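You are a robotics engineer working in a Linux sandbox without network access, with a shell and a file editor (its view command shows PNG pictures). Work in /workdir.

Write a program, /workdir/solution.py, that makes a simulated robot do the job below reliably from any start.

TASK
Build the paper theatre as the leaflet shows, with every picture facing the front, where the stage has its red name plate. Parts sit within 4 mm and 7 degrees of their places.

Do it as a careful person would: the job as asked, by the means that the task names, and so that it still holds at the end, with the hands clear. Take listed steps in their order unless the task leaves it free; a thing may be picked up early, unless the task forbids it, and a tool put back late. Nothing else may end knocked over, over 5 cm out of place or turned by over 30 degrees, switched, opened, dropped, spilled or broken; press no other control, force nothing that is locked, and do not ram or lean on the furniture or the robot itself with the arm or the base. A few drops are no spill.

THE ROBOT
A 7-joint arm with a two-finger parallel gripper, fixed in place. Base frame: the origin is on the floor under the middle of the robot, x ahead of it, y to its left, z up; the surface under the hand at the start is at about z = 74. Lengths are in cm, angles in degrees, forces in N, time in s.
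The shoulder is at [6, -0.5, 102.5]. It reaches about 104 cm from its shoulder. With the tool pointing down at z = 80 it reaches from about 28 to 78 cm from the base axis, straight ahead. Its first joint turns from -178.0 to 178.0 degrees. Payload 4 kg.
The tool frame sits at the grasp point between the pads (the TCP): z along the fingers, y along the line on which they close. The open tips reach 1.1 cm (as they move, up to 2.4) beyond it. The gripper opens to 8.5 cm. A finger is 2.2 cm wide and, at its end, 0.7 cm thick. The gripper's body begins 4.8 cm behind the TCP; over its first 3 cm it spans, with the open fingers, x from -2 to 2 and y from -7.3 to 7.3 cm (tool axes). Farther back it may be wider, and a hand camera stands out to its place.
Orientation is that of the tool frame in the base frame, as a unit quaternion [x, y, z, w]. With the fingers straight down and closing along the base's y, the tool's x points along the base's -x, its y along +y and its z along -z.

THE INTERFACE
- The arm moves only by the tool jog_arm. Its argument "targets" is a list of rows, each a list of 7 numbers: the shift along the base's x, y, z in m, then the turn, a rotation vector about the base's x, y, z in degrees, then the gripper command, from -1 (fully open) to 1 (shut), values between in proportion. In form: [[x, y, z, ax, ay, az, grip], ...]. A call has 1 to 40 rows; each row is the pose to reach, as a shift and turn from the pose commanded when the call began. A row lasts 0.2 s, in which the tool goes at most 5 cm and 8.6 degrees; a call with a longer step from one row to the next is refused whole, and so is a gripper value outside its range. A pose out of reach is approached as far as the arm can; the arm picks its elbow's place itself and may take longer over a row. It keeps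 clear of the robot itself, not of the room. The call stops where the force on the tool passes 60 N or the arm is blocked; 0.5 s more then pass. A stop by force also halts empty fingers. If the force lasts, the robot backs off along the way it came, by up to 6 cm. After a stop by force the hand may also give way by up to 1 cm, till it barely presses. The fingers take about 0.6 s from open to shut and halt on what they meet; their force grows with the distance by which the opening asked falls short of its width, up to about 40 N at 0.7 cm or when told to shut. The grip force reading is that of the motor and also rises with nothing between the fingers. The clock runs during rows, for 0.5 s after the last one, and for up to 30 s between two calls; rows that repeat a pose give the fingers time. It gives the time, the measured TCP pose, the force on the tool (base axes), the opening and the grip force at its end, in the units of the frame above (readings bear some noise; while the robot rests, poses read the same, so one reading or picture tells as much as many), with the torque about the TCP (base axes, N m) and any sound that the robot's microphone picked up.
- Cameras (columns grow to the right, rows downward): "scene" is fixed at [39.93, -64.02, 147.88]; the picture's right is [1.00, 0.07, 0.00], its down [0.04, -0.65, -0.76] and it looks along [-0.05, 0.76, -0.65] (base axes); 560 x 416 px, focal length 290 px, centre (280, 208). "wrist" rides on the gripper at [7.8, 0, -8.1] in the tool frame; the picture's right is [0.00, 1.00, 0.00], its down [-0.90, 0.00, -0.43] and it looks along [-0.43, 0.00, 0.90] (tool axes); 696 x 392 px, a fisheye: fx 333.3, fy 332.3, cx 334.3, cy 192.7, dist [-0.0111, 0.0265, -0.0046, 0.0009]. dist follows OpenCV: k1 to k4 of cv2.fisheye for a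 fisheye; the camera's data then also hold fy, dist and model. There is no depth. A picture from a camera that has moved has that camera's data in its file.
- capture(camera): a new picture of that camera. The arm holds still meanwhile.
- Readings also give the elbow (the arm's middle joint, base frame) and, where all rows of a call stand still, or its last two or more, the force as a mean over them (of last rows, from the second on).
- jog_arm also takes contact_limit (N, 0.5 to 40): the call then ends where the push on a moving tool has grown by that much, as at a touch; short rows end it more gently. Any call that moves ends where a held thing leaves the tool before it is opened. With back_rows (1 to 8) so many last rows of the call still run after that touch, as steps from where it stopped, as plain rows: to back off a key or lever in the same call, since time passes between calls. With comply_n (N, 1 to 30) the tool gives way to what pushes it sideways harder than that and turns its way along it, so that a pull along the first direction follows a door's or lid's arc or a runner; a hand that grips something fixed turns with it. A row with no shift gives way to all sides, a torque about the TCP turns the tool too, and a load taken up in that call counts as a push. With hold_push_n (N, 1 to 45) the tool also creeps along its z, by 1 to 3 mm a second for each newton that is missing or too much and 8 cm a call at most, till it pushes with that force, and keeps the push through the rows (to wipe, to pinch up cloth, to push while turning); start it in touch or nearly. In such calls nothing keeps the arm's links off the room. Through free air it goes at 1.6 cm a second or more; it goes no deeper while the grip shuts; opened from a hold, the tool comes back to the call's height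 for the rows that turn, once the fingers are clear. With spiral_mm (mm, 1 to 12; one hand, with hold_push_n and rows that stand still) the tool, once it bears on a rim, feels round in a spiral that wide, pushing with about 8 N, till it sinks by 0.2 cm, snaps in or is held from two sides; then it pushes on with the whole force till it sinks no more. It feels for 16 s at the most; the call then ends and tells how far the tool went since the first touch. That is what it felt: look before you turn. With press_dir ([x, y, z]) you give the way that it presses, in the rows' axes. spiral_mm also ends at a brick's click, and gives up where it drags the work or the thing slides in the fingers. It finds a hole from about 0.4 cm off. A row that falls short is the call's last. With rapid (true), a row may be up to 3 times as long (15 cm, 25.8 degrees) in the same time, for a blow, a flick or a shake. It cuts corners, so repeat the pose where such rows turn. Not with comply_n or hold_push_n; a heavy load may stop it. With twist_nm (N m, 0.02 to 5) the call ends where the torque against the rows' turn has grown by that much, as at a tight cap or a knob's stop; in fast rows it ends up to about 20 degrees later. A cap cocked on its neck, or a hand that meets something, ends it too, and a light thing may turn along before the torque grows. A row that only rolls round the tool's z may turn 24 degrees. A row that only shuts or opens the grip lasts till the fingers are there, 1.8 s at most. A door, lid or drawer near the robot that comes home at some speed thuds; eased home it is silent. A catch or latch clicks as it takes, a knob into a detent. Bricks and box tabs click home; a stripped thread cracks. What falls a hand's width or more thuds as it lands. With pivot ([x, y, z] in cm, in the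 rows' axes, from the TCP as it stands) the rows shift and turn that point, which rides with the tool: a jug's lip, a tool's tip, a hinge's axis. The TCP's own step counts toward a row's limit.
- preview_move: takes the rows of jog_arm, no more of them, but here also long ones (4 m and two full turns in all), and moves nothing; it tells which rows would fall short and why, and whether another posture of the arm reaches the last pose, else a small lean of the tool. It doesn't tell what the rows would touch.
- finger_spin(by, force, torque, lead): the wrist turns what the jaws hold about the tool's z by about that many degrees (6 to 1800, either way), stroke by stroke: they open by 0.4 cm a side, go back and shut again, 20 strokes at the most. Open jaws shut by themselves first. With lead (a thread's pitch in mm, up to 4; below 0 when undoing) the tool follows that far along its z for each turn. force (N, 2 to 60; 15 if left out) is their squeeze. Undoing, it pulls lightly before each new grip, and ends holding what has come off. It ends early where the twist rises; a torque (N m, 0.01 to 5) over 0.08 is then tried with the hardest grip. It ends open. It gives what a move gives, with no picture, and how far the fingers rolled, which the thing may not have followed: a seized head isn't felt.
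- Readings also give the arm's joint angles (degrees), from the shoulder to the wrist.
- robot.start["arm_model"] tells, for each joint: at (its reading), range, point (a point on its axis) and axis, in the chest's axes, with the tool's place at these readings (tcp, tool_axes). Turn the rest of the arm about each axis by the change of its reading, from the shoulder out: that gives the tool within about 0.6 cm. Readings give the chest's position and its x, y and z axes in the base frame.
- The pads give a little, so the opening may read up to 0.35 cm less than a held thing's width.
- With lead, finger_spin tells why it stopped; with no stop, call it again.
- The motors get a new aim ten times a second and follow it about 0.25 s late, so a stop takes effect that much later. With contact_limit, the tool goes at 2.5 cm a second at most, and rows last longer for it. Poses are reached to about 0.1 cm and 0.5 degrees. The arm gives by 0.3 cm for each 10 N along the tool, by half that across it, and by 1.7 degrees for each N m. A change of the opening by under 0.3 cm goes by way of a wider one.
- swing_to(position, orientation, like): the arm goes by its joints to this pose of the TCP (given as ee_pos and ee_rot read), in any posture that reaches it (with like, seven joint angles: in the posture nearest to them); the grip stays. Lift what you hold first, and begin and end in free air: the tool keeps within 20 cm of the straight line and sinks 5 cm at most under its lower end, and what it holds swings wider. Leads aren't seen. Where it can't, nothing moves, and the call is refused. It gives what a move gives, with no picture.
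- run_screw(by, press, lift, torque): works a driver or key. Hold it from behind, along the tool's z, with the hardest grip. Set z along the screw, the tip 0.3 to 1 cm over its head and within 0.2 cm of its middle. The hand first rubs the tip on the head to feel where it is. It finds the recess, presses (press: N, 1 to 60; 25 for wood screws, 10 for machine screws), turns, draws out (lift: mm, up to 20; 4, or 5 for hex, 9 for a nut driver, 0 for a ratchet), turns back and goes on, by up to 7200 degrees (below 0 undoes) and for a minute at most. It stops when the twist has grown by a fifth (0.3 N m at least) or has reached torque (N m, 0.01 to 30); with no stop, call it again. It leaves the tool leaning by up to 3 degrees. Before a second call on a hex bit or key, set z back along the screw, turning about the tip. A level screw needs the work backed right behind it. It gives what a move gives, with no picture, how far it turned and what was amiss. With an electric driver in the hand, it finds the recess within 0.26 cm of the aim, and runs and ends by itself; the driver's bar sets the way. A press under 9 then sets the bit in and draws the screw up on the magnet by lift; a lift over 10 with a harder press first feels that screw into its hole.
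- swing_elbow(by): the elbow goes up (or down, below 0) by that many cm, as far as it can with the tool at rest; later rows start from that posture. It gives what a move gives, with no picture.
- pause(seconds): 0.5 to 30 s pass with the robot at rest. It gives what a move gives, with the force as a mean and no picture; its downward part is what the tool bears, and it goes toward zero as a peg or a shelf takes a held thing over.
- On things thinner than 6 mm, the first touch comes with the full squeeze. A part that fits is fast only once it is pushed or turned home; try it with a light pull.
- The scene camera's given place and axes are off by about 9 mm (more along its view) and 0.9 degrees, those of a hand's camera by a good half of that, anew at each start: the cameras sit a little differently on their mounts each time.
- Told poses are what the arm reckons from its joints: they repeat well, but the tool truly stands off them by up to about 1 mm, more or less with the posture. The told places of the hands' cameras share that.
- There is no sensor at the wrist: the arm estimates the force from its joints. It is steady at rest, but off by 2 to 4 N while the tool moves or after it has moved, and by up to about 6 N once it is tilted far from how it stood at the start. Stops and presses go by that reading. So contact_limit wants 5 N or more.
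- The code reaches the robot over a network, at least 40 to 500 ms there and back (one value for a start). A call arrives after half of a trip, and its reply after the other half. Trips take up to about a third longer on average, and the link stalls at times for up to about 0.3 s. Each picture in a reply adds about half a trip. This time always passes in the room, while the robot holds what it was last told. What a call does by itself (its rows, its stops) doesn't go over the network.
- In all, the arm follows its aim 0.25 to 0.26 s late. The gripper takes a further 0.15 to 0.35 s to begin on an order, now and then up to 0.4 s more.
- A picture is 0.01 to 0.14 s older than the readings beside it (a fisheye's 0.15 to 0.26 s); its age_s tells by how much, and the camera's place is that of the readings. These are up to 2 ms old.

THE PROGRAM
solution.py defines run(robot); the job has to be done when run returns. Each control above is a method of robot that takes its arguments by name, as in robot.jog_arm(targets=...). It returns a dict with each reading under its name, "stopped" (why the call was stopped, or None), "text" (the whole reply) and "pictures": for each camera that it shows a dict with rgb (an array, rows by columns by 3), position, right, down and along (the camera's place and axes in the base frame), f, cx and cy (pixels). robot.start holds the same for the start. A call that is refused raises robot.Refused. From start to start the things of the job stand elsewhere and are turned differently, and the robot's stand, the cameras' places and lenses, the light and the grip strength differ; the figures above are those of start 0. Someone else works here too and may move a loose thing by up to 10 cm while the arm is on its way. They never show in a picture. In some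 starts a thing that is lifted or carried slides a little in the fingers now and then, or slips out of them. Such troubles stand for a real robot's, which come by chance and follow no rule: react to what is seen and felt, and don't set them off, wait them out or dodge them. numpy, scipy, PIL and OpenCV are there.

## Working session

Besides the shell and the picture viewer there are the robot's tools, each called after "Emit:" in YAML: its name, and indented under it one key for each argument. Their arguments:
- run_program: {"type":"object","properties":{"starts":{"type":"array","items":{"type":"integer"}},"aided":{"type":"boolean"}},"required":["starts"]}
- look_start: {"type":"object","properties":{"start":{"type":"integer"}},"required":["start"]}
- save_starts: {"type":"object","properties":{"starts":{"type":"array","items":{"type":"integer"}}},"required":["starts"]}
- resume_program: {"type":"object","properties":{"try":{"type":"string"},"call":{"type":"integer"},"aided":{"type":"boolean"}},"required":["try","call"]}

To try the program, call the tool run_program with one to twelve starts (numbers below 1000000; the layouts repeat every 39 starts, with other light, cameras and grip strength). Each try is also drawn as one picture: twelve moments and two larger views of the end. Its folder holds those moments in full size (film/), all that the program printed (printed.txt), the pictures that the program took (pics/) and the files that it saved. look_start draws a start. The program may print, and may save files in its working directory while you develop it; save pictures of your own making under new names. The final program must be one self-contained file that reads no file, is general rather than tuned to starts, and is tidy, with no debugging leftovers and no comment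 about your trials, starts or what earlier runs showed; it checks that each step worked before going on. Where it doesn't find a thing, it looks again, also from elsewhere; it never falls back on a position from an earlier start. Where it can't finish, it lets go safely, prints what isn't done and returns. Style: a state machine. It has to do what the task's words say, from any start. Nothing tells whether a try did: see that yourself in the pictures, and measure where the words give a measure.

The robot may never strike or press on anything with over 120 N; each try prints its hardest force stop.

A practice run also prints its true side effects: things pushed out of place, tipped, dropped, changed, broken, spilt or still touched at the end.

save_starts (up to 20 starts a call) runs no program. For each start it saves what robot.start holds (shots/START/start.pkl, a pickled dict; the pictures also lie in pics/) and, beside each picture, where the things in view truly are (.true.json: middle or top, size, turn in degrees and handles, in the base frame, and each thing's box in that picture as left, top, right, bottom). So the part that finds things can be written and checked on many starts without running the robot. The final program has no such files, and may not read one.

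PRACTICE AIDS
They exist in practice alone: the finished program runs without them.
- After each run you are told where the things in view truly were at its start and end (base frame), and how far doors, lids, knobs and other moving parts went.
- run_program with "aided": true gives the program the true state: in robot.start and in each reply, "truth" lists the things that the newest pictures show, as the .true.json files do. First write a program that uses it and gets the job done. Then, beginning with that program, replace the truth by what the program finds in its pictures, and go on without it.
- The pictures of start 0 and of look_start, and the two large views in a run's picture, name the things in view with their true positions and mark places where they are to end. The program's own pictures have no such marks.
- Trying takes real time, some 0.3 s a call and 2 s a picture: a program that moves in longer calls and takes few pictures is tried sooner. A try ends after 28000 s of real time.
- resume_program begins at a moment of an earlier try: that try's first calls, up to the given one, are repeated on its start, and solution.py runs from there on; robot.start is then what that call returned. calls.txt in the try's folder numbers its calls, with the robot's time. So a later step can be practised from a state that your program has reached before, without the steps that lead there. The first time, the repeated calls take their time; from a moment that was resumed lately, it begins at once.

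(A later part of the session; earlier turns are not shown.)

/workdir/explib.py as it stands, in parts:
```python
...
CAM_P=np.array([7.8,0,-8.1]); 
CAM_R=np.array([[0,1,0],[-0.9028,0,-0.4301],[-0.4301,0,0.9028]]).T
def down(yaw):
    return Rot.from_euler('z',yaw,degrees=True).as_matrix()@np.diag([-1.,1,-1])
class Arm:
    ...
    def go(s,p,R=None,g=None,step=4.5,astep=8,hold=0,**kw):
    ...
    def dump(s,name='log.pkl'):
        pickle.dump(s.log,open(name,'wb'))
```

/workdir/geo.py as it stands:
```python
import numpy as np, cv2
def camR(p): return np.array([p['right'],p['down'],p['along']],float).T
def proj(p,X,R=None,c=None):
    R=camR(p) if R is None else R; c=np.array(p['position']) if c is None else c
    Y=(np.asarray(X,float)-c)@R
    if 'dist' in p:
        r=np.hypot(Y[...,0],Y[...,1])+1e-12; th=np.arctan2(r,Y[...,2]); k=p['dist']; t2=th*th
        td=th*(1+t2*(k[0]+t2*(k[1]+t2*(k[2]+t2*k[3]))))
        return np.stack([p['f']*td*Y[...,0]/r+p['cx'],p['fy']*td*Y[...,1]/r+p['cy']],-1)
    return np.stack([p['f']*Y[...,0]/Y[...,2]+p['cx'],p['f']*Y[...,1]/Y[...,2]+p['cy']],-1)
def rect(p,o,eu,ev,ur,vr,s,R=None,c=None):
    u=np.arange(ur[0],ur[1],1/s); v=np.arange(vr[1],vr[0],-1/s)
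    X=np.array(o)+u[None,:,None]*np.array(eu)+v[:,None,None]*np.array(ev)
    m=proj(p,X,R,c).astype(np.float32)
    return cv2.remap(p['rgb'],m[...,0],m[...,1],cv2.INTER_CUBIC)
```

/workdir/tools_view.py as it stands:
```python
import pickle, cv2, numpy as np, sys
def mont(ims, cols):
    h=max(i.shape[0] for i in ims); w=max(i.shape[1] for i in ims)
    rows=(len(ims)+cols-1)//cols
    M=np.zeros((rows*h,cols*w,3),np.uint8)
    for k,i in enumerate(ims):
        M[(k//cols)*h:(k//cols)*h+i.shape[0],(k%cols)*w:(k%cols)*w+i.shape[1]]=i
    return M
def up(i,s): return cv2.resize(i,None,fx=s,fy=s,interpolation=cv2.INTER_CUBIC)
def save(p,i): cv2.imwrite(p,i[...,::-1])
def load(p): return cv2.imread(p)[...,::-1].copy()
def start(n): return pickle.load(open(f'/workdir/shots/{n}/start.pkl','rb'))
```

View /workdir/v/a.png

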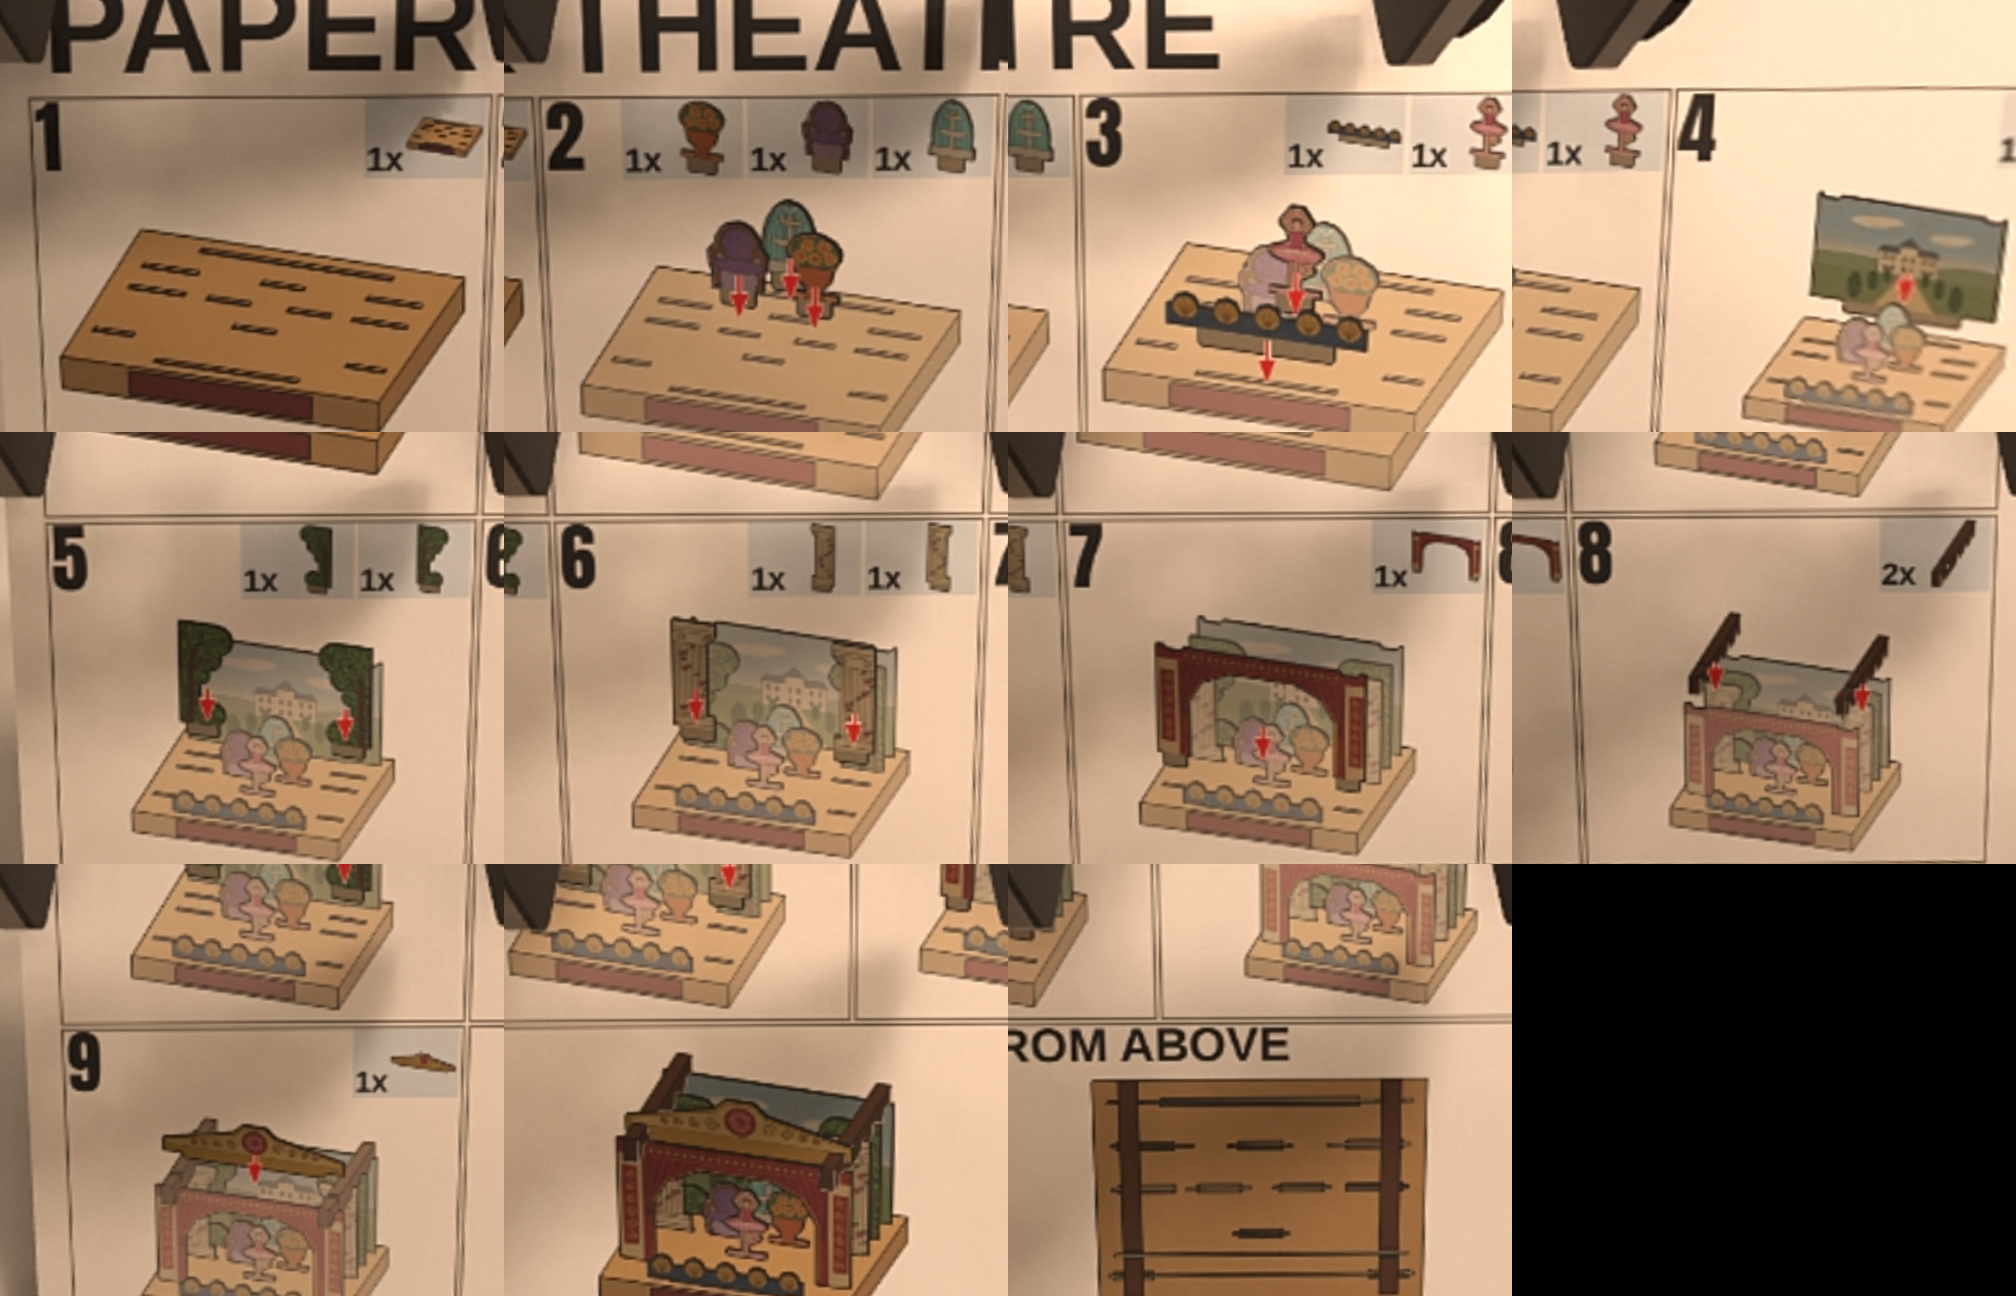

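```bash
cd /workdir
python3 - <<'EOF'
import json, numpy as np
from collections import defaultdict
D=defaultdict(list)
for n in range(39):
    T={}
    for c in ('scene','wrist'):
        for t in json.load(open(f'shots/{n}/pics/000_{c}.true.json'))['things']:
            T[(t['name'],tuple(t['centre']))]=t
    T=list(T.values())
    for ref,names in (('roof crest',['fountain figure','armchair figure','flower urn figure','dancer figure','footlight strip','figure board']),('stage arch',['garden backdrop','tree wing','column wing','scenery board'])):
        r=[t for t in T if t['name']==ref]
        if not r: continue
        r=r[0]; a=np.radians(r['yaw']); R=np.array([[np.cos(a),np.sin(a)],[-np.sin(a),np.cos(a)]])
        for t in T:
            if t['name'] in names:
                d=R@(np.array(t['centre'][:2])-r['centre'][:2])
                D[t['name']+(' +' if 'wing' in t['name'] and d[0]>0 else '')].append([*d,t['yaw']-r['yaw'],t['tilt'],t['centre'][2],*t['size']])
np.set_printoptions(precision=2,suppress=True,linewidth=200)
for k,v in D.items():
    v=np.array(v); print(k,len(v),v.mean(0),v.std(0)[:4],np.ptp(v,axis=0)[:4])
EOF
cat > ex1.py <<'EOF'
def look(A,target,yaw,dist,pitch=0):
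    R=down(yaw)@Rot.from_euler('y',pitch,degrees=True).as_matrix()
    c=np.array(target)-R@CAM_R[:,2]*dist+R@CAM_R[:,1]*dist*0.12
    A.go(c-R@CAM_P,R,hold=2); return A.last
def run(robot):
    A=Arm(robot)
    def shot(tag):
        r=A.shot(tag); r['state']={k:v for k,v in A.last.items() if k!='pictures'}
    S=[57.3,4.6,76.6]
    for yaw,dist,pitch in ((-20,28,0),(-90,28,0),(-90,24,25),(-135,30,0),(-180,26,25),(-180,24,0),(-270,28,0),(-270,24,25),(-330,26,0)):
        look(A,S,yaw,dist,pitch); shot('stage')
    look(A,S,-270,28);look(A,S,-180,28)
    for t in ([54,9,76.6],[61,9,76.6],[61,2,76.6],[54,2,76.6]):
        look(A,t,-180,15,10); shot('close')
    B=[42.8,2.4,75.1]
    look(A,B,-164,22,0);look(A,B,-164,15,20); shot('beam')
    look(A,B,-164,16,-25); shot('beam')
    look(A,B,-164,22,0);look(A,B,-74,22,0); look(A,B,-74,16,0); shot('beam')
    A.go(A.p,g=1,hold=3); shot('shut'); print(A.last['text'])
    A.go(A.p,g=0.75,hold=3); shot('0.75'); print(A.last['width'])
    A.go(A.p,g=0.5,hold=3); shot('0.5'); print(A.last['width'])
    A.go(A.p,g=0,hold=3); shot('0'); print(A.last['width'])
    A.go([50,5,110],down(-90),g=-1)
    r=robot.capture(camera='scene'); A.log.append(r)
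    A.dump()
EOF
cat explib.py ex1.py > solution.py
```

```text
fountain figure 39 [ -0.99 -18.49   0.     0.    78.2    4.1    0.2    6.9 ] [0.09 0.04 0.   0.  ] [0.39 0.17 0.   0.  ]
armchair figure 39 [ -7.39 -18.51   0.     0.    78.     4.1    0.2    6.4 ] [0.08 0.05 0.   0.  ] [0.4  0.21 0.   0.  ]
flower urn figure 39 [ -1.02 -12.49   0.     0.    78.     3.6    0.2    6.3 ] [0.07 0.04 0.   0.  ] [0.27 0.17 0.   0.  ]
dancer figure 38 [ -7.39 -12.51   0.     0.    78.7    3.6    0.2    7.8 ] [0.06 0.05 0.   0.  ] [0.26 0.22 0.   0.  ]
footlight strip 39 [-4.19 -6.51  0.    0.   76.7  13.2   0.2   3.8 ] [0.05 0.04 0.   0.  ] [0.25 0.17 0.   0.  ]
figure board 19 [ 0.01 -9.98  0.    0.   74.9  24.   26.    1.9 ] [0.05 0.04 0.   0.  ] [0.23 0.12 0.   0.  ]
garden backdrop 39 [ 0.    6.86  0.    1.   81.2  19.    0.2  12.8 ] [0.04 0.05 0.   0.  ] [0.18 0.13 0.   0.  ]
tree wing 39 [-5.09 -6.58  0.    0.   81.    5.2   0.2  12.4 ] [0.04 0.04 0.   0.  ] [0.21 0.18 0.   0.  ]
tree wing + 39 [ 5.1  -6.58  0.    0.   81.    5.2   0.2  12.4 ] [0.05 0.04 0.   0.  ] [0.21 0.17 0.   0.  ]
column wing 39 [ -5.7  -13.38  -0.03   0.    81.     4.     0.2   12.4 ] [0.06 0.04 0.16 0.  ] [0.3  0.14 1.   0.  ]
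column wing + 39 [  5.7  -13.38   0.     0.    81.     4.     0.2   12.4 ] [0.07 0.04 0.   0.  ] [0.3  0.14 0.   0.  ]
scenery board 16 [-0.   -3.19  0.    0.   74.9  24.   26.    1.9 ] [0.04 0.04 0.   0.  ] [0.15 0.15 0.   0.  ]
```

Emit:
run_program:
  starts: [0]

```text
start 0: the program ran to its end; ended at 59 s after 47 calls; force stops 0; side effects: none; picture: runs/006_start0/film.png
truly, at the start (base frame, cm): theatre stage middle [57.3, 4.6, 75.3], turned -92.0 degrees; fountain figure middle [48.1, 33.7, 78.2], turned -89.0 degrees; armchair figure middle [48.0, 40.1, 78.0], turned -89.0 degrees; flower urn figure middle [54.1, 33.8, 78.0], turned -89.0 degrees; dancer figure middle [54.0, 40.2, 78.7], turned -89.0 degrees; footlight strip middle [60.1, 37.1, 76.7], turned -89.0 degrees; garden backdrop middle [65.2, -20.5, 81.2], turned -92.0 degrees; tree wing middle [51.9, -15.0, 81.0], turned -92.0 degrees; tree wing middle [51.6, -25.2, 81.0], turned -92.0 degrees; column wing middle [45.1, -14.2, 81.0], turned -92.0 degrees; column wing middle [44.8, -25.6, 81.0], turned -92.0 degrees; stage arch middle [58.3, -20.3, 81.2], turned -92.0 degrees; roof beam middle [40.5, 32.9, 75.1], turned -13.0 degrees; roof beam middle [42.8, 2.4, 75.1], turned 16.0 degrees; roof crest middle [66.6, 33.0, 77.2], turned -89.0 degrees; figure board middle [56.7, 32.8, 74.9], turned -89.0 degrees
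truly, at the end (base frame, cm): theatre stage middle [57.3, 4.6, 75.3], turned -92.0 degrees; fountain figure middle [48.1, 33.7, 78.2], turned -89.0 degrees; armchair figure middle [48.0, 40.1, 78.0], turned -89.0 degrees; flower urn figure middle [54.1, 33.8, 78.0], turned -89.0 degrees; dancer figure middle [54.0, 40.2, 78.7], turned -89.0 degrees; footlight strip middle [60.1, 37.1, 76.7], turned -89.0 degrees; garden backdrop middle [65.2, -20.5, 81.2], turned -92.0 degrees; tree wing middle [51.9, -15.0, 81.0], turned -92.0 degrees; tree wing middle [51.6, -25.2, 81.0], turned -92.0 degrees; column wing middle [45.1, -14.2, 81.0], turned -92.0 degrees; column wing middle [44.8, -25.6, 81.0], turned -92.0 degrees; stage arch middle [58.3, -20.3, 81.2], turned -92.0 degrees; roof beam middle [40.5, 32.9, 75.1], turned -13.0 degrees; roof beam middle [42.8, 2.4, 75.1], turned 16.0 degrees; roof crest middle [66.6, 33.0, 77.2], turned -89.0 degrees; scenery board middle [55.1, -20.2, 74.9], turned -92.0 degrees
go [38.07033064  1.04378913 79.9242879 ] clock: 38.5
ee_pos: [38.39, 1.09, 80.52]
ee_rot: [0.978, 0.138, 0.157, -0.022]
ft_force: [-0.2, -3.0, 1.3]
moment: [0.31, 0.23, 0.07]
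width: 8.53
grip_force: 0.0
joint angles: [-20.1, 26.2, -20.3, 144.6, -23.1, -7.4, 42.6]
elbow: [23.11, -6.91, 140.31]
out of reach, approached as far as the arm can: row 3 (row 3: joint 4 at its end (1 is at the shoulder); short by 0.6 cm and 1.0 degrees)
joints allow a turn about the tool's z of: [270.0, -200.0]
chest position: [-0.02, 0.0, 102.48]
chest axes: [[1.0, 0.0, 0.0], [0.0, 1.0, 0.0], [0.0, 0.0, 1.0]]
clock: 50.4
ee_pos: [43.45, -0.15, 82.25]
ee_rot: [0.603, 0.798, 0.001, -0.001]
ft_force: [-1.3, -1.7, 3.5]
mean force: [-1.44, -1.24, 3.22]
moment: [0.23, -0.14, -0.02]
width: 0.0
grip_force: 32.2
joint angles: [-6.5, 29.1, -8.0, 117.7, 6.8, 33.7, 99.5]
elbow: [26.21, -2.82, 139.31]
joints allow a turn about the tool's z of: [350.0, -130.0]
chest position: [-0.02, 0.0, 102.48]
chest axes: [[1.0, 0.0, 0.0], [0.0, 1.0, 0.0], [0.0, 0.0, 1.0]]
1.08
2.08
4.28
```

```bash
cd /workdir; python3 -c "
from tools_view import *; from geo import *
L=pickle.load(open('runs/006_start0/log.pkl','rb'))
print([r.get('tag') for r in L])
ims=[r['pictures']['wrist']['rgb'] for r in L if 'wrist' in r['pictures']]
save('v/a.png',mont([ims[i] for i in (1,4,9,11,13,14,15,16,17)],3))
"
```

```text
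['stage', 'stage', 'stage', 'stage', 'stage', 'stage', 'stage', 'stage', 'stage', 'close', 'close', 'close', 'close', 'beam', 'beam', 'beam', 'shut', '0.75', '0.5', '0', None]
```

View /workdir/v/a.png

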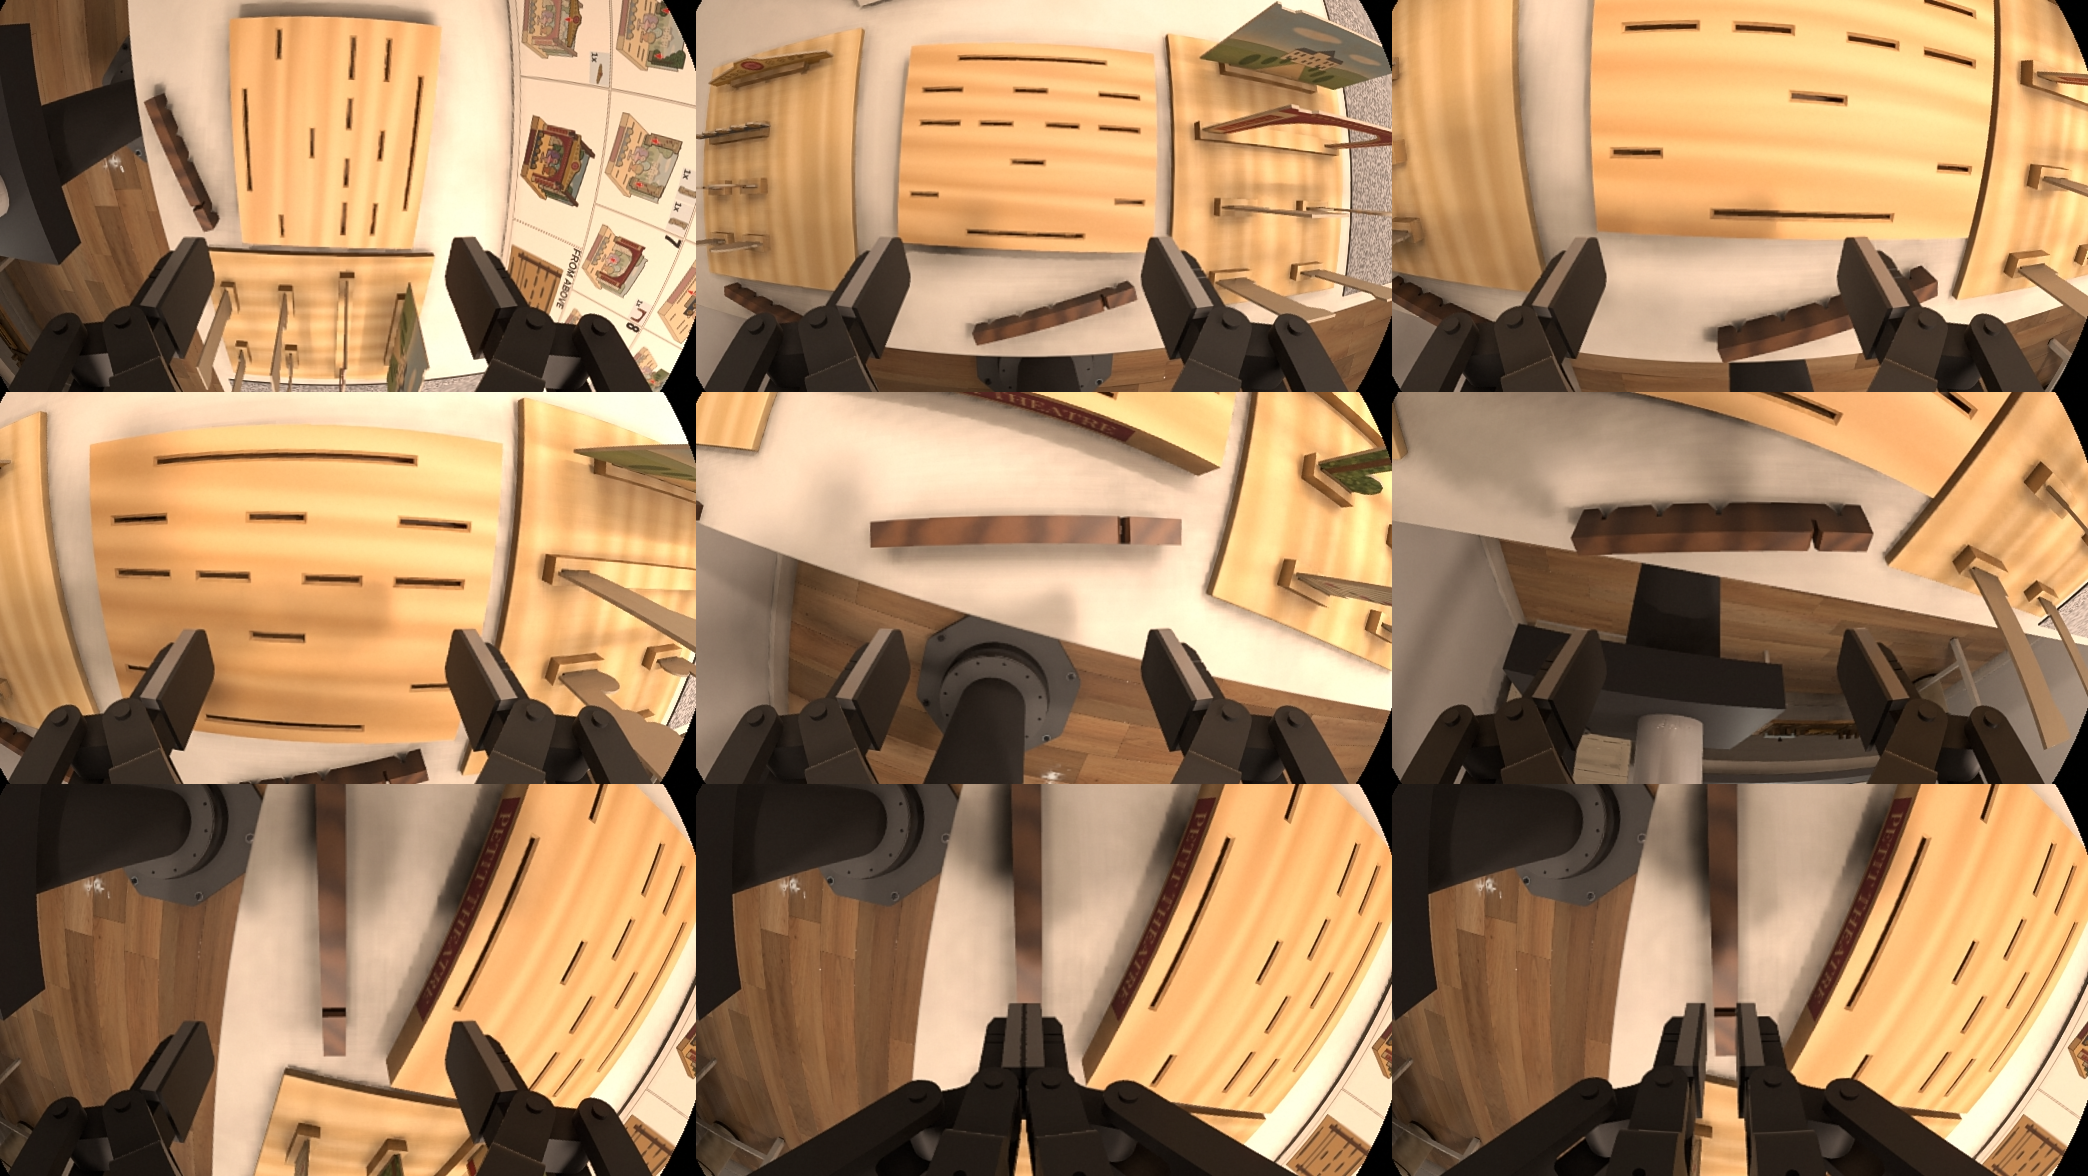

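```bash
cd /workdir; python3 -c "
from tools_view import *; from geo import *
L=pickle.load(open('runs/006_start0/log.pkl','rb'))
a=np.radians(-92); ex=np.array([np.cos(a),np.sin(a),0]); ey=np.array([-np.sin(a),np.cos(a),0])
def grid(im,ur,vr,s):
    im=im.copy()
    for u in range(int(np.ceil(ur[0])),int(ur[1])+1):
        x=int(round((u-ur[0])*s)); cv2.line(im,(x,0),(x,8),(0,0,255),1); cv2.putText(im,str(u),(x-6,22),0,0.4,(0,0,255),1)
    for v in range(int(np.ceil(vr[0])),int(vr[1])+1):
        y=int(round((vr[1]-v)*s)); cv2.line(im,(0,y),(8,y),(0,0,255),1); cv2.putText(im,str(v),(10,y+4),0,0.4,(0,0,255),1)
    return im
ims=[grid(rect(L[i]['pictures']['wrist'],[57.3,4.6,76.6],ex,ey,(-12,12),(-10,10),40),(-12,12),(-10,10),40) for i in (11,1)]
a=np.radians(16); bx=np.array([np.cos(a),np.sin(a),0]); by=np.array([-np.sin(a),np.cos(a),0]); ez=np.array([0,0,1.])
b1=grid(rect(L[14]['pictures']['wrist'],np.array([42.8,2.4,74])+bx*0.6,by,ez,(-8,8),(-1,4),60),(-8,8),(-1,4),60)
b2=grid(rect(L[13]['pictures']['wrist'],np.array([42.8,2.4,76.2]),by,-bx,(-8,8),(-2.5,2.5),60),(-8,8),(-2.5,2.5),60)
save('v/a.png',np.vstack([mont(ims,2),mont([b1,b2],2)]))
"
```

```text
(no output)
```

View /workdir/v/a.png

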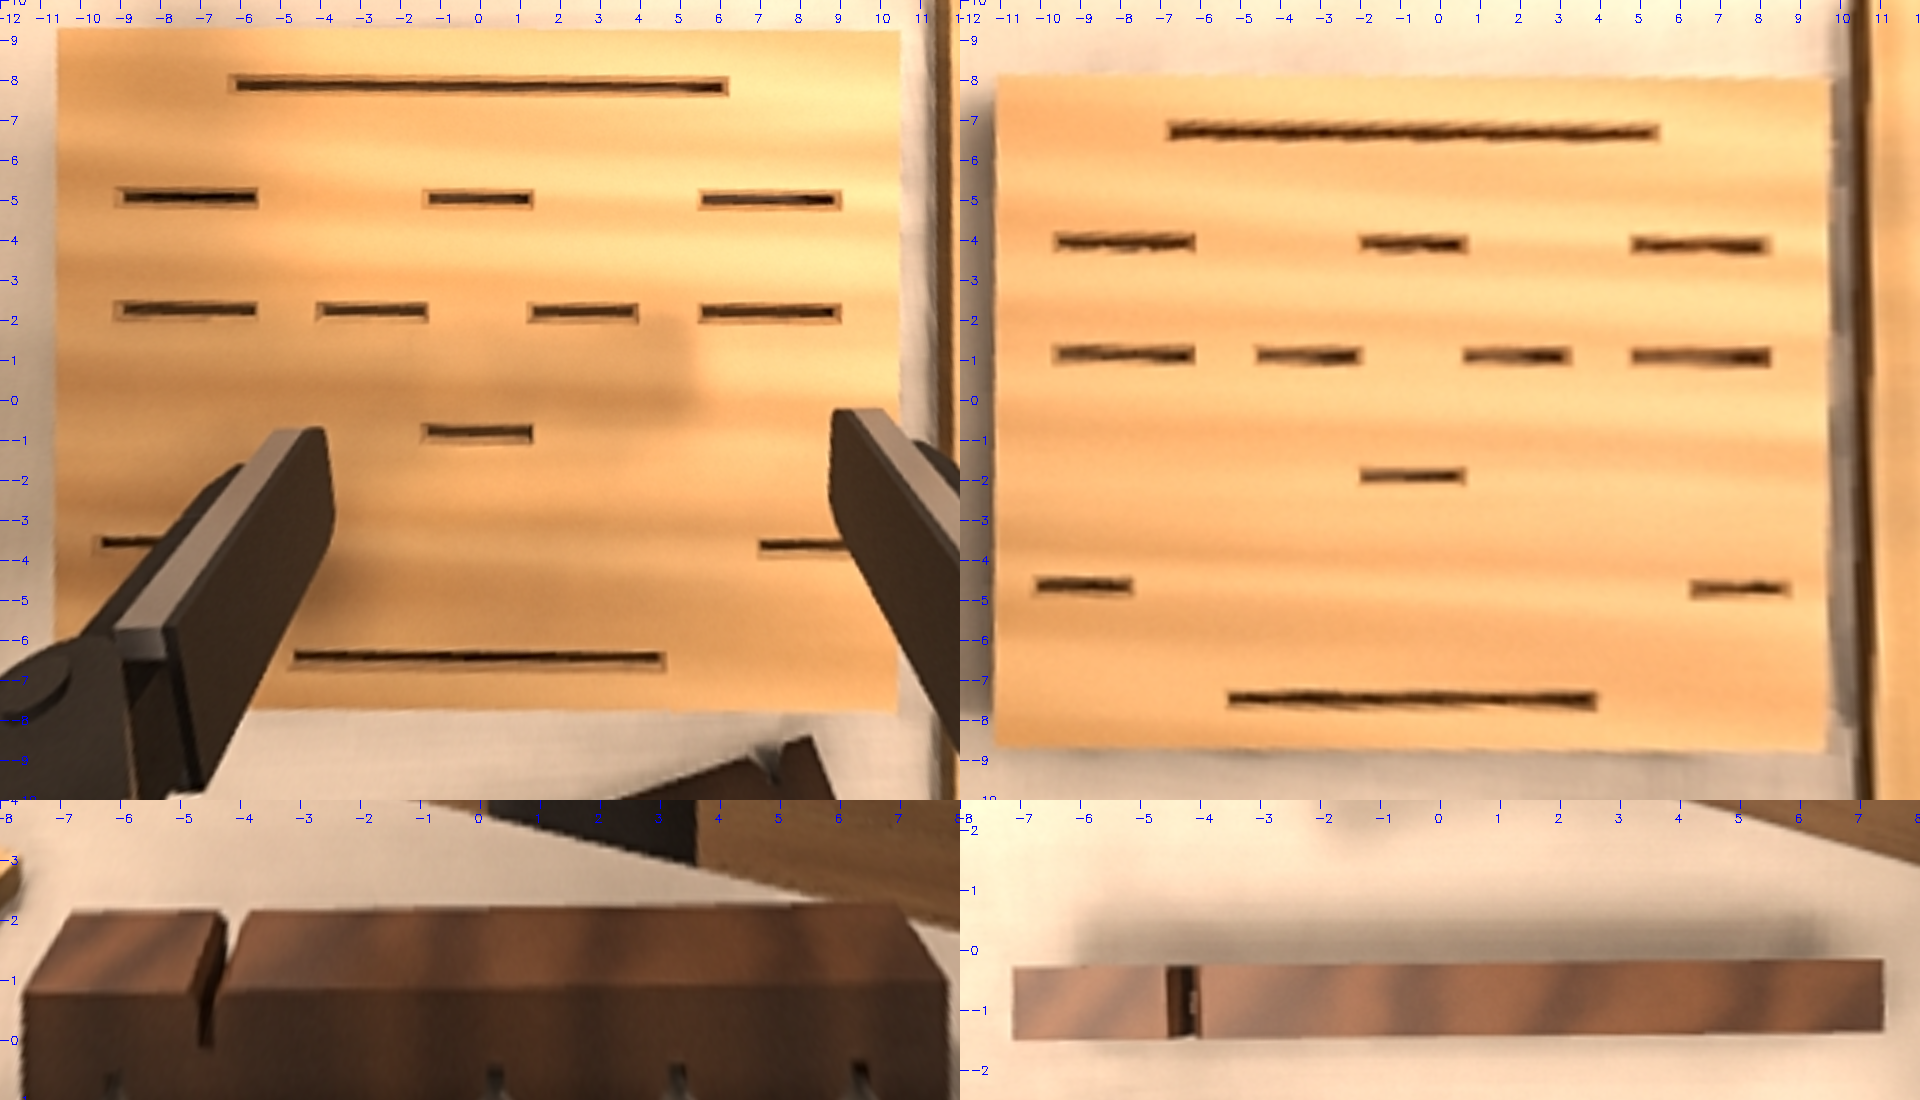

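```bash
cd /workdir
python3 - <<'EOF'
from tools_view import *; from geo import *
from scipy.spatial.transform import Rotation as Rot
np.set_printoptions(precision=4,suppress=True,linewidth=200)
for n in range(0,40,4):
    d=start(n); p=d['pictures']['wrist']; R=Rot.from_quat(d['ee_rot']).as_matrix()
    print(n,R.T@(p['position']-np.array(d['ee_pos'])),R.T@p['along'],R.T@p['right'],p['f'],p['fy'],p['cx'],p['cy'],p['dist'],p['rgb'].shape, d['width'])
L=pickle.load(open('runs/006_start0/log.pkl','rb'))
for r in L[:16]:
    d=r['state'];p=r['pictures']['wrist']; R=Rot.from_quat(d['ee_rot']).as_matrix()
    print(R.T@(p['position']-np.array(d['ee_pos'])),R.T@p['along'],R.T@p['right'],d['ft_force'],d['joint angles'])
print(open('runs/006_start0/calls.txt').read()[:600])
EOF
```

```text
0 [ 7.75 -0.1  -8.1 ] [-0.4301  0.0003  0.9028] [ 0.0003  1.     -0.0002] 333.3 332.3 334.3 192.7 [-0.0111  0.0265 -0.0046  0.0009] (392, 696, 3) 8.53
4 [ 7.8064 -0.0207 -8.1544] [-0.4304 -0.0002  0.9026] [-0.0006  1.     -0.0001] 333.3 332.3 334.3 192.7 [-0.0111  0.0265 -0.0046  0.0009] (392, 696, 3) 8.53
8 [ 7.6638 -0.12   -8.1253] [-0.4291  0.0011  0.9033] [ 0.001   1.     -0.0008] 333.3 332.3 334.3 192.7 [-0.0111  0.0265 -0.0046  0.0009] (392, 696, 3) 8.51
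12 [ 7.8338 -0.06   -8.1057] [-0.4315 -0.0007  0.9021] [-0.0001  1.      0.0009] 333.3 332.3 334.3 192.7 [-0.0111  0.0265 -0.0046  0.0009] (392, 696, 3) 8.51
16 [ 7.69  0.13 -8.14] [-0.4286 -0.0012  0.9035] [0.0002 1.     0.0014] 333.3 332.3 334.3 192.7 [-0.0111  0.0265 -0.0046  0.0009] (392, 696, 3) 8.5
20 [ 7.5937 -0.0537 -8.1353] [-0.4291  0.0006  0.9033] [ 0.0003  1.     -0.0004] 333.3 332.3 334.3 192.7 [-0.0111  0.0265 -0.0046  0.0009] (392, 696, 3) 8.52
24 [ 7.66  0.07 -8.13] [-0.432  -0.0009  0.9018] [0.0013 1.     0.0017] 333.3 332.3 334.3 192.7 [-0.0111  0.0265 -0.0046  0.0009] (392, 696, 3) 8.53
28 [ 7.77  0.08 -8.14] [-0.4303  0.0001  0.9027] [-0.0013  1.     -0.0006] 333.3 332.3 334.3 192.7 [-0.0111  0.0265 -0.0046  0.0009] (392, 696, 3) 8.5
32 [ 7.7999  0.0556 -8.14  ] [-0.4312 -0.0012  0.9023] [-0.0003  1.      0.0011] 333.3 332.3 334.3 192.7 [-0.0111  0.0265 -0.0046  0.0009] (392, 696, 3) 8.51
36 [ 7.83 -0.08 -8.12] [-0.4304  0.0018  0.9026] [-0.0003  1.     -0.0022] 333.3 332.3 334.3 192.7 [-0.0111  0.0265 -0.0046  0.0009] (392, 696, 3) 8.51
[ 7.7302 -0.0945 -8.0921] [-0.4301  0.0013  0.9028] [ 0.0007  1.     -0.0012] [-2.4, -0.9, 1.4] [-8.1, 33.0, -22.6, 81.7, 13.0, 68.1, 143.9]
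[ 7.67   -0.0017 -8.09  ] [-0.4296  0.0006  0.903 ] [0.0016 1.     0.0001] [-1.2, -2.3, 1.5] [2.5, 32.7, -6.2, 79.6, 3.6, 67.9, 80.8]
[ 7.6649  0.0117 -8.1502] [-0.4302  0.0003  0.9028] [-0.0007  1.     -0.0007] [-1.0, -2.9, 0.2] [-25.0, 40.8, -14.9, 82.4, -16.4, 64.5, 111.1]
[ 7.7231  0.1061 -8.0758] [-0.4303 -0.0002  0.9027] [0.0003 1.     0.0003] [-1.7, -1.7, -0.1] [9.7, 33.1, 5.6, 74.7, -2.9, 72.4, 40.7]
[ 7.791   0.1109 -8.066 ] [-0.4304  0.0008  0.9027] [-0.0003  1.     -0.0011] [0.5, -1.2, 0.8] [22.6, 14.7, 17.8, 123.2, -5.9, 18.0, -1.2]
[ 7.796  0.128 -8.094] [-0.4309 -0.0004  0.9023] [-0.0008  1.      0.0001] [-1.4, -2.4, 0.5] [14.4, 34.5, 15.2, 84.5, -9.4, 62.2, 2.8]
[ 7.8986 -0.0258 -8.0714] [-0.4313 -0.0006  0.9021] [0.0002 1.     0.0007] [-0.7, -2.2, 0.3] [26.0, 35.5, 38.7, 81.0, -22.6, 71.5, -75.3]
[ 7.8914 -0.0649 -8.0668] [-0.4307  0.0007  0.9026] [ 0.0016  1.     -0.0001] [-0.2, -0.6, 1.3] [48.8, 49.8, 47.7, 76.1, -10.6, 71.5, -97.8]
[ 7.81   -0.1206 -8.0993] [-0.4291 -0.0006  0.9033] [0.0002 1.     0.0007] [-1.5, -2.5, 1.6] [35.3, 40.7, 54.6, 84.3, -33.8, 72.7, -127.1]
[ 7.7917  0.0843 -8.0768] [-0.4301  0.0011  0.9029] [ 0.0006  1.     -0.0009] [0.0, -3.1, 2.1] [23.8, 31.4, 15.2, 114.4, -13.6, 26.1, 0.1]
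[ 7.7425  0.1044 -8.0853] [-0.431   0.0014  0.9023] [ 0.0004  1.     -0.0014] [-0.3, -2.0, 1.4] [20.8, 37.6, 14.8, 100.9, -13.4, 33.5, 0.8]
[ 7.8133  0.1516 -8.083 ] [-0.4306 -0.0006  0.9026] [0.0006 1.     0.001 ] [-0.6, -2.4, 1.4] [10.6, 36.7, 12.4, 102.5, -13.5, 32.4, 9.4]
[ 7.772   0.1118 -8.0799] [-0.4303 -0.0004  0.9027] [0.0005 1.     0.0007] [0.5, -2.1, 2.4] [11.2, 30.4, 11.6, 116.1, -13.4, 24.7, 9.9]
[ 7.7317  0.1171 -8.1075] [-0.4292 -0.0011  0.9033] [0.0008 1.     0.0015] [-0.2, -3.0, 1.3] [-20.1, 26.2, -20.3, 144.6, -23.1, -7.4, 42.6]
[ 7.7915  0.1396 -8.1135] [-0.4294 -0.0004  0.9031] [-0.0002  1.      0.0003] [-0.6, -1.1, -0.5] [15.6, 42.6, 13.9, 94.2, -4.3, 68.3, 14.9]
[ 7.6864 -0.0174 -8.0555] [-0.4306  0.0001  0.9025] [-0.0015  1.     -0.0009] [-1.7, -1.6, 3.1] [-6.5, 29.1, -8.0, 117.7, 6.8, 33.7, 99.5]
1 1.8 s jog_arm
2 1.9 s capture
3 4.8 s jog_arm
4 4.9 s capture
5 6.7 s jog_arm
6 6.8 s capture
7 9.3 s jog_arm
8 9.4 s capture
9 11.9 s jog_arm
10 11.9 s capture
11 13.8 s jog_arm
12 13.9 s capture
13 17.4 s jog_arm
14 17.5 s capture
15 19.3 s jog_arm
16 19.4 s capture
17 22.3 s jog_arm
18 22.4 s capture
19 25.0 s jog_arm
20 28.4 s jog_arm
21 30.2 s jog_arm
22 30.3 s capture
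23 31.9 s jog_arm
24 32.0 s capture
25 33.5 s jog_arm
26 33.6 s capture
27 35.0 s jog_arm
28 35.1 s capture
29 36.8 s jog_arm
30 38.5 s jog_arm
31 38.5 s capture
32 41.0 s jog_arm
33 41.1 s capture
34 43.0 s jog_arm
35 46
```

```bash
cd /workdir; mkdir -p src; cat > src/a_core.py <<'EOF'
import cv2
import numpy as np
from scipy.spatial.transform import Rotation

# ------------------------------------------------------------------ poses
# A pose is a 4 x 4 matrix.  Lengths are in cm, angles in degrees.


def pose(shift=(0, 0, 0), turn=(0, 0, 0)):
    """The pose with this shift and this rotation vector."""
    T = np.eye(4)
    T[:3, :3] = Rotation.from_rotvec(np.asarray(turn, float), degrees=True).as_matrix()
    T[:3, 3] = shift
    return T


def flat(x, y, z, yaw):
    return pose((x, y, z), (0, 0, yaw))


def inv(T):
    out = np.eye(4)
    out[:3, :3] = T[:3, :3].T
    out[:3, 3] = -T[:3, :3].T @ T[:3, 3]
    return out


def at(T, points):
    return np.asarray(points, float) @ T[:3, :3].T + T[:3, 3]


def turn_of(T):
    return Rotation.from_matrix(T[:3, :3]).as_rotvec(degrees=True)


def yaw_of(T):
    return float(np.degrees(np.arctan2(T[1, 0], T[0, 0])))


def wrap(angle):
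    return (angle + 180) % 360 - 180


def unit(v):
    v = np.asarray(v, float)
    return v / (np.linalg.norm(v, axis=-1, keepdims=True) + 1e-12)


def bilinear(image, uv):
    """The image's values at these pixel places, for any shape of uv."""
    spots = np.asarray(uv, np.float32).reshape(-1, 2)
    count = len(spots)
    spots = np.pad(spots, ((0, -count % 512 + 512), (0, 0))).reshape(-1, 512, 2)
    values = cv2.remap(image, spots, None, cv2.INTER_LINEAR, borderMode=cv2.BORDER_REPLICATE)
    return values.reshape(-1, *image.shape[2:])[:count].reshape(np.shape(uv)[:-1] + image.shape[2:])
EOF
cat > t_cal.py <<'EOF'
import sys; sys.path.insert(0,'src')
from a_core import *
from tools_view import *
from scipy.optimize import least_squares
np.set_printoptions(precision=3,suppress=True,linewidth=200)
MOUNT=pose((7.78,0,-8.1)); a=np.arcsin(0.4303)
MOUNT[:3,:3]=np.array([[0,1,0],[-np.cos(a),0,-np.sin(a)],[-np.sin(a),0,np.cos(a)]]).T
class V:
    def __init__(s,r,mode):
        p=r['pictures']['wrist']; s.p=p; s.img=p['rgb'].astype(np.float32)
        T=np.eye(4); T[:3,:3]=Rotation.from_matrix(np.array([p['right'],p['down'],p['along']]).T).as_matrix(); T[:3,3]=p['position']
        s.tool=T@inv(MOUNT); s.off=s.tool[:3,3]-r['state']['ee_pos']
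        if mode=='ee': s.tool[:3,3]=r['state']['ee_pos']
    def pix(s,Y):
        p=s.p; r=np.hypot(Y[...,0],Y[...,1])+1e-12; th=np.arctan2(r,Y[...,2]); k=p['dist']; t2=th*th
        td=th*(1+t2*(k[0]+t2*(k[1]+t2*(k[2]+t2*k[3]))))
        return np.stack([p['f']*td*Y[...,0]/r+p['cx'],p['fy']*td*Y[...,1]/r+p['cy']],-1)
    def proj(s,X,M): return s.pix(at(inv(s.tool@M),X))
SL=[(0,7,12.4),(-7.2,4.2,3.5),(0,4.2,2.7),(7.2,4.2,3.5),(-7.2,1.4,3.5),(-2.6,1.4,2.7),(2.6,1.4,2.7),(7.2,1.4,3.5),(0,-1.6,2.7),(-8.2,-4.4,2.6),(8.2,-4.4,2.6),(0,-7.2,9.3)]
def samples():
    P=[];T=[];K=[]
    for j,(x,y,l) in enumerate(SL):
        for u in np.arange(-l/2+.5,l/2-.45,.4): P.append((x+u,y,-0.12));T.append((1,0,0));K.append(j)
    for j,s in enumerate((-1,1)):
        for u in np.arange(-10,10.1,.4): P.append((u,s*8.4,0));T.append((1,0,0));K.append(20+j)
        for u in np.arange(-8,8.1,.4): P.append((s*10.4,u,0));T.append((0,1,0));K.append(22+j)
    return np.array(P,float),np.array(T,float),np.array(K)
P,T,K=samples()
def measure(v,S,M,L):
    X=at(S,P); p=v.proj(X,M); t=unit(v.proj(at(S,P+T*.01),M)-p); n=np.stack([-t[:,1],t[:,0]],1)
    o=np.arange(-L-3,L+3.01,.5)
    prof=sum(bilinear(v.img,p[:,None]+o[None,:,None]*n[:,None]+k*t[:,None]) for k in (-1.5,-.5,.5,1.5))/4
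    from scipy.ndimage import gaussian_filter1d as g
    G=np.linalg.norm(g(prof,1.4,axis=1,order=1),axis=2); Rg=g(prof.mean(2),3,axis=1,order=2)*4
    G=np.where((K<20)[:,None],Rg,G); G[:,:6]=0;G[:,-6:]=0
    i=G.argmax(1).clip(1,len(o)-2); a,b,c=[G[np.arange(len(i)),i+k] for k in (-1,0,1)]
    d=o[i]+.25*(a-c)/np.minimum(a-2*b+c,-1e-6)
    ok=(p[:,0]>10)&(p[:,0]<660)&(p[:,1]>4)&(p[:,1]<388)&((p[:,1]<228)|((abs(p[:,0]-330)<105)))&(b>1.5)&(i>6)&(i<len(o)-7)
    return ok,p+n*d[:,None],n
L=pickle.load(open('runs/006_start0/log.pkl','rb'))
for mode in ('cam','ee'):
    Vs=[V(r,mode) for r in L[:13]]
    if mode=='cam': print(np.array([v.off for v in Vs]).T)
    x=np.zeros(10); x[6:]=[57.3,4.6,76.6,-92]; x[:3]=[0.5,0.3,0]
    un=lambda x:(flat(*x[6:]),pose(x[:3])@MOUNT@pose(turn=x[3:6]))
    for Lw in (14,14,8,5,3,3):
        S,M=un(x); ms=[measure(v,S,M,Lw) for v in Vs]
        def res(x,split=False):
            S,M=un(x); r=[((v.proj(at(S,P[ok]),M)-q[ok])*n[ok]).sum(1) for v,(ok,q,n) in zip(Vs,ms)]
            return r if split else np.concatenate(r)
        x=least_squares(res,x,loss='cauchy',f_scale=Lw/6).x
    print(mode,x,np.median(abs(res(x))))
    for r,(ok,q,n) in zip(res(x,True),ms):
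        print(np.array([np.median(r[K[ok]==k]) if (K[ok]==k).sum()>2 else 0 for k in (0,1,2,3,4,5,6,7,8,9,10,11,20,21,22,23)]).round(2))
EOF
python3 t_cal.py
```

```text
[[ 0.018  0.01   0.012  0.034  0.024  0.011  0.031  0.052  0.027  0.017 -0.043  0.032 -0.005]
 [-0.091 -0.104 -0.124 -0.115 -0.117 -0.121 -0.109 -0.111 -0.128 -0.096 -0.118 -0.149 -0.11 ]
 [-0.01  -0.016 -0.004 -0.024 -0.026 -0.    -0.02   0.018 -0.012 -0.023 -0.016 -0.009 -0.021]]
cam [ -0.887   0.292   3.52   -0.046  -0.165   0.336  57.281   4.435  73.174 -92.607] 0.21984883205107353
[-0.23 -0.24 -0.28 -0.19 -0.31 -0.13 -0.16 -0.1  -0.11  0.1   0.1   0.19  0.04 -0.13  0.09 -0.16]
[-0.43 -0.11  0.04 -0.22 -0.07 -0.04 -0.02  0.11 -0.26  0.3  -0.03  0.1  -0.12 -0.36  0.01  0.03]
[ 0.17  0.15  0.5  -0.04 -0.67  0.    0.16  0.   -0.69  0.   -1.13 -1.45 -1.88  0.55 -0.42 -1.77]
[-0.05  0.04  0.14  0.11  0.13  0.02 -0.07 -0.24  0.34  0.18  0.13  0.21  0.01  0.06  0.02 -0.09]
[ 0.    0.    0.    0.    0.    0.    0.    0.    0.    0.    0.    0.56 -0.63 -0.35  2.33 -0.53]
[-0.04  0.12  0.11  0.16  0.31  0.27  0.34  0.44  0.44  0.16  0.42  0.35 -0.01 -0.04 -0.1   0.01]
[-0.25 -0.08  0.45 -0.   -0.21 -0.13  0.08 -0.24  0.02  0.13  0.27  0.33 -0.03 -0.26  0.2   0.62]
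[ 1.64  1.12  0.    1.43  1.56  0.    0.    1.66  0.    0.57  0.    0.06 -0.5   1.97 -1.41 -1.18]
[-0.04 -0.02 -0.06 -0.04 -0.01 -0.11  0.06  0.08  0.2   0.28  0.49  0.41  0.24 -0.   -0.09  0.44]
[0.   0.   0.   0.   0.   0.   0.   0.   0.   0.   0.   0.   1.   0.   0.18 0.01]
[ 0.    0.    0.    0.    0.    0.    0.    0.    0.    0.    0.    0.   -0.6  -0.83  0.25 -0.09]
[ 0.    0.    0.    0.    0.    0.    0.    0.    0.    0.    0.    0.   -0.91 -1.38 -0.01 -0.6 ]
[ 0.    0.    0.    0.    0.    0.    0.    0.    0.    0.    0.    0.   -0.13  0.   -0.22 -0.48]
ee [ -0.925   0.282   3.441   0.032  -0.112   0.145  57.26    4.549  73.262 -92.406] 0.2331040653252098
[-0.27 -0.25 -0.27 -0.2  -0.29 -0.11 -0.12 -0.08 -0.05  0.2   0.17  0.29  0.13 -0.19 -0.15 -0.34]
[-0.3   0.08  0.19 -0.1   0.14  0.14  0.14  0.27 -0.08  0.47  0.13  0.25  0.03 -0.22 -0.1   0.04]
[ 0.3   0.35  0.67  0.09 -0.46  0.11  0.36  0.2  -0.46  0.   -0.83 -1.12 -1.56  0.67 -0.52 -1.9 ]
[-0.16 -0.08  0.02  0.   -0.   -0.11 -0.18 -0.34  0.23  0.03  0.07  0.11 -0.08 -0.04  0.04 -0.05]
[ 0.    0.    0.    0.    0.    0.    0.    0.    0.    0.    0.    0.15 -0.95 -0.69  2.21 -0.62]
[-0.    0.18  0.17  0.22  0.38  0.36  0.45  0.53  0.56  0.32  0.6   0.55  0.19 -0.   -0.06  0.2 ]
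[-0.35 -0.19  0.32 -0.11 -0.33 -0.26 -0.05 -0.4  -0.1   0.05  0.11  0.25 -0.11 -0.37  0.08  0.55]
[ 0.98  0.51  1.05  0.86  1.05  0.    0.    1.1   0.    0.22  0.   -0.25 -0.79  1.32 -1.04 -0.81]
[-0.15 -0.13 -0.13 -0.08 -0.1  -0.17 -0.01  0.07  0.15  0.26  0.47  0.37  0.21 -0.08 -0.04  0.63]
[ 0.    0.    0.    0.    0.    0.    0.    0.    0.    0.    0.    0.    0.8   0.    0.16 -0.08]
[ 0.    0.    0.    0.    0.    0.    0.    0.    0.    0.    0.    0.    0.26 -0.3   0.18 -0.1 ]
[ 0.    0.    0.    0.    0.    0.    0.    0.    0.    0.    0.    0.   -1.01 -1.76  0.13 -0.11]
[ 0.    0.    0.    0.    0.    0.    0.    0.    0.    0.    0.    0.   -0.64  0.    0.02 -0.36]
```

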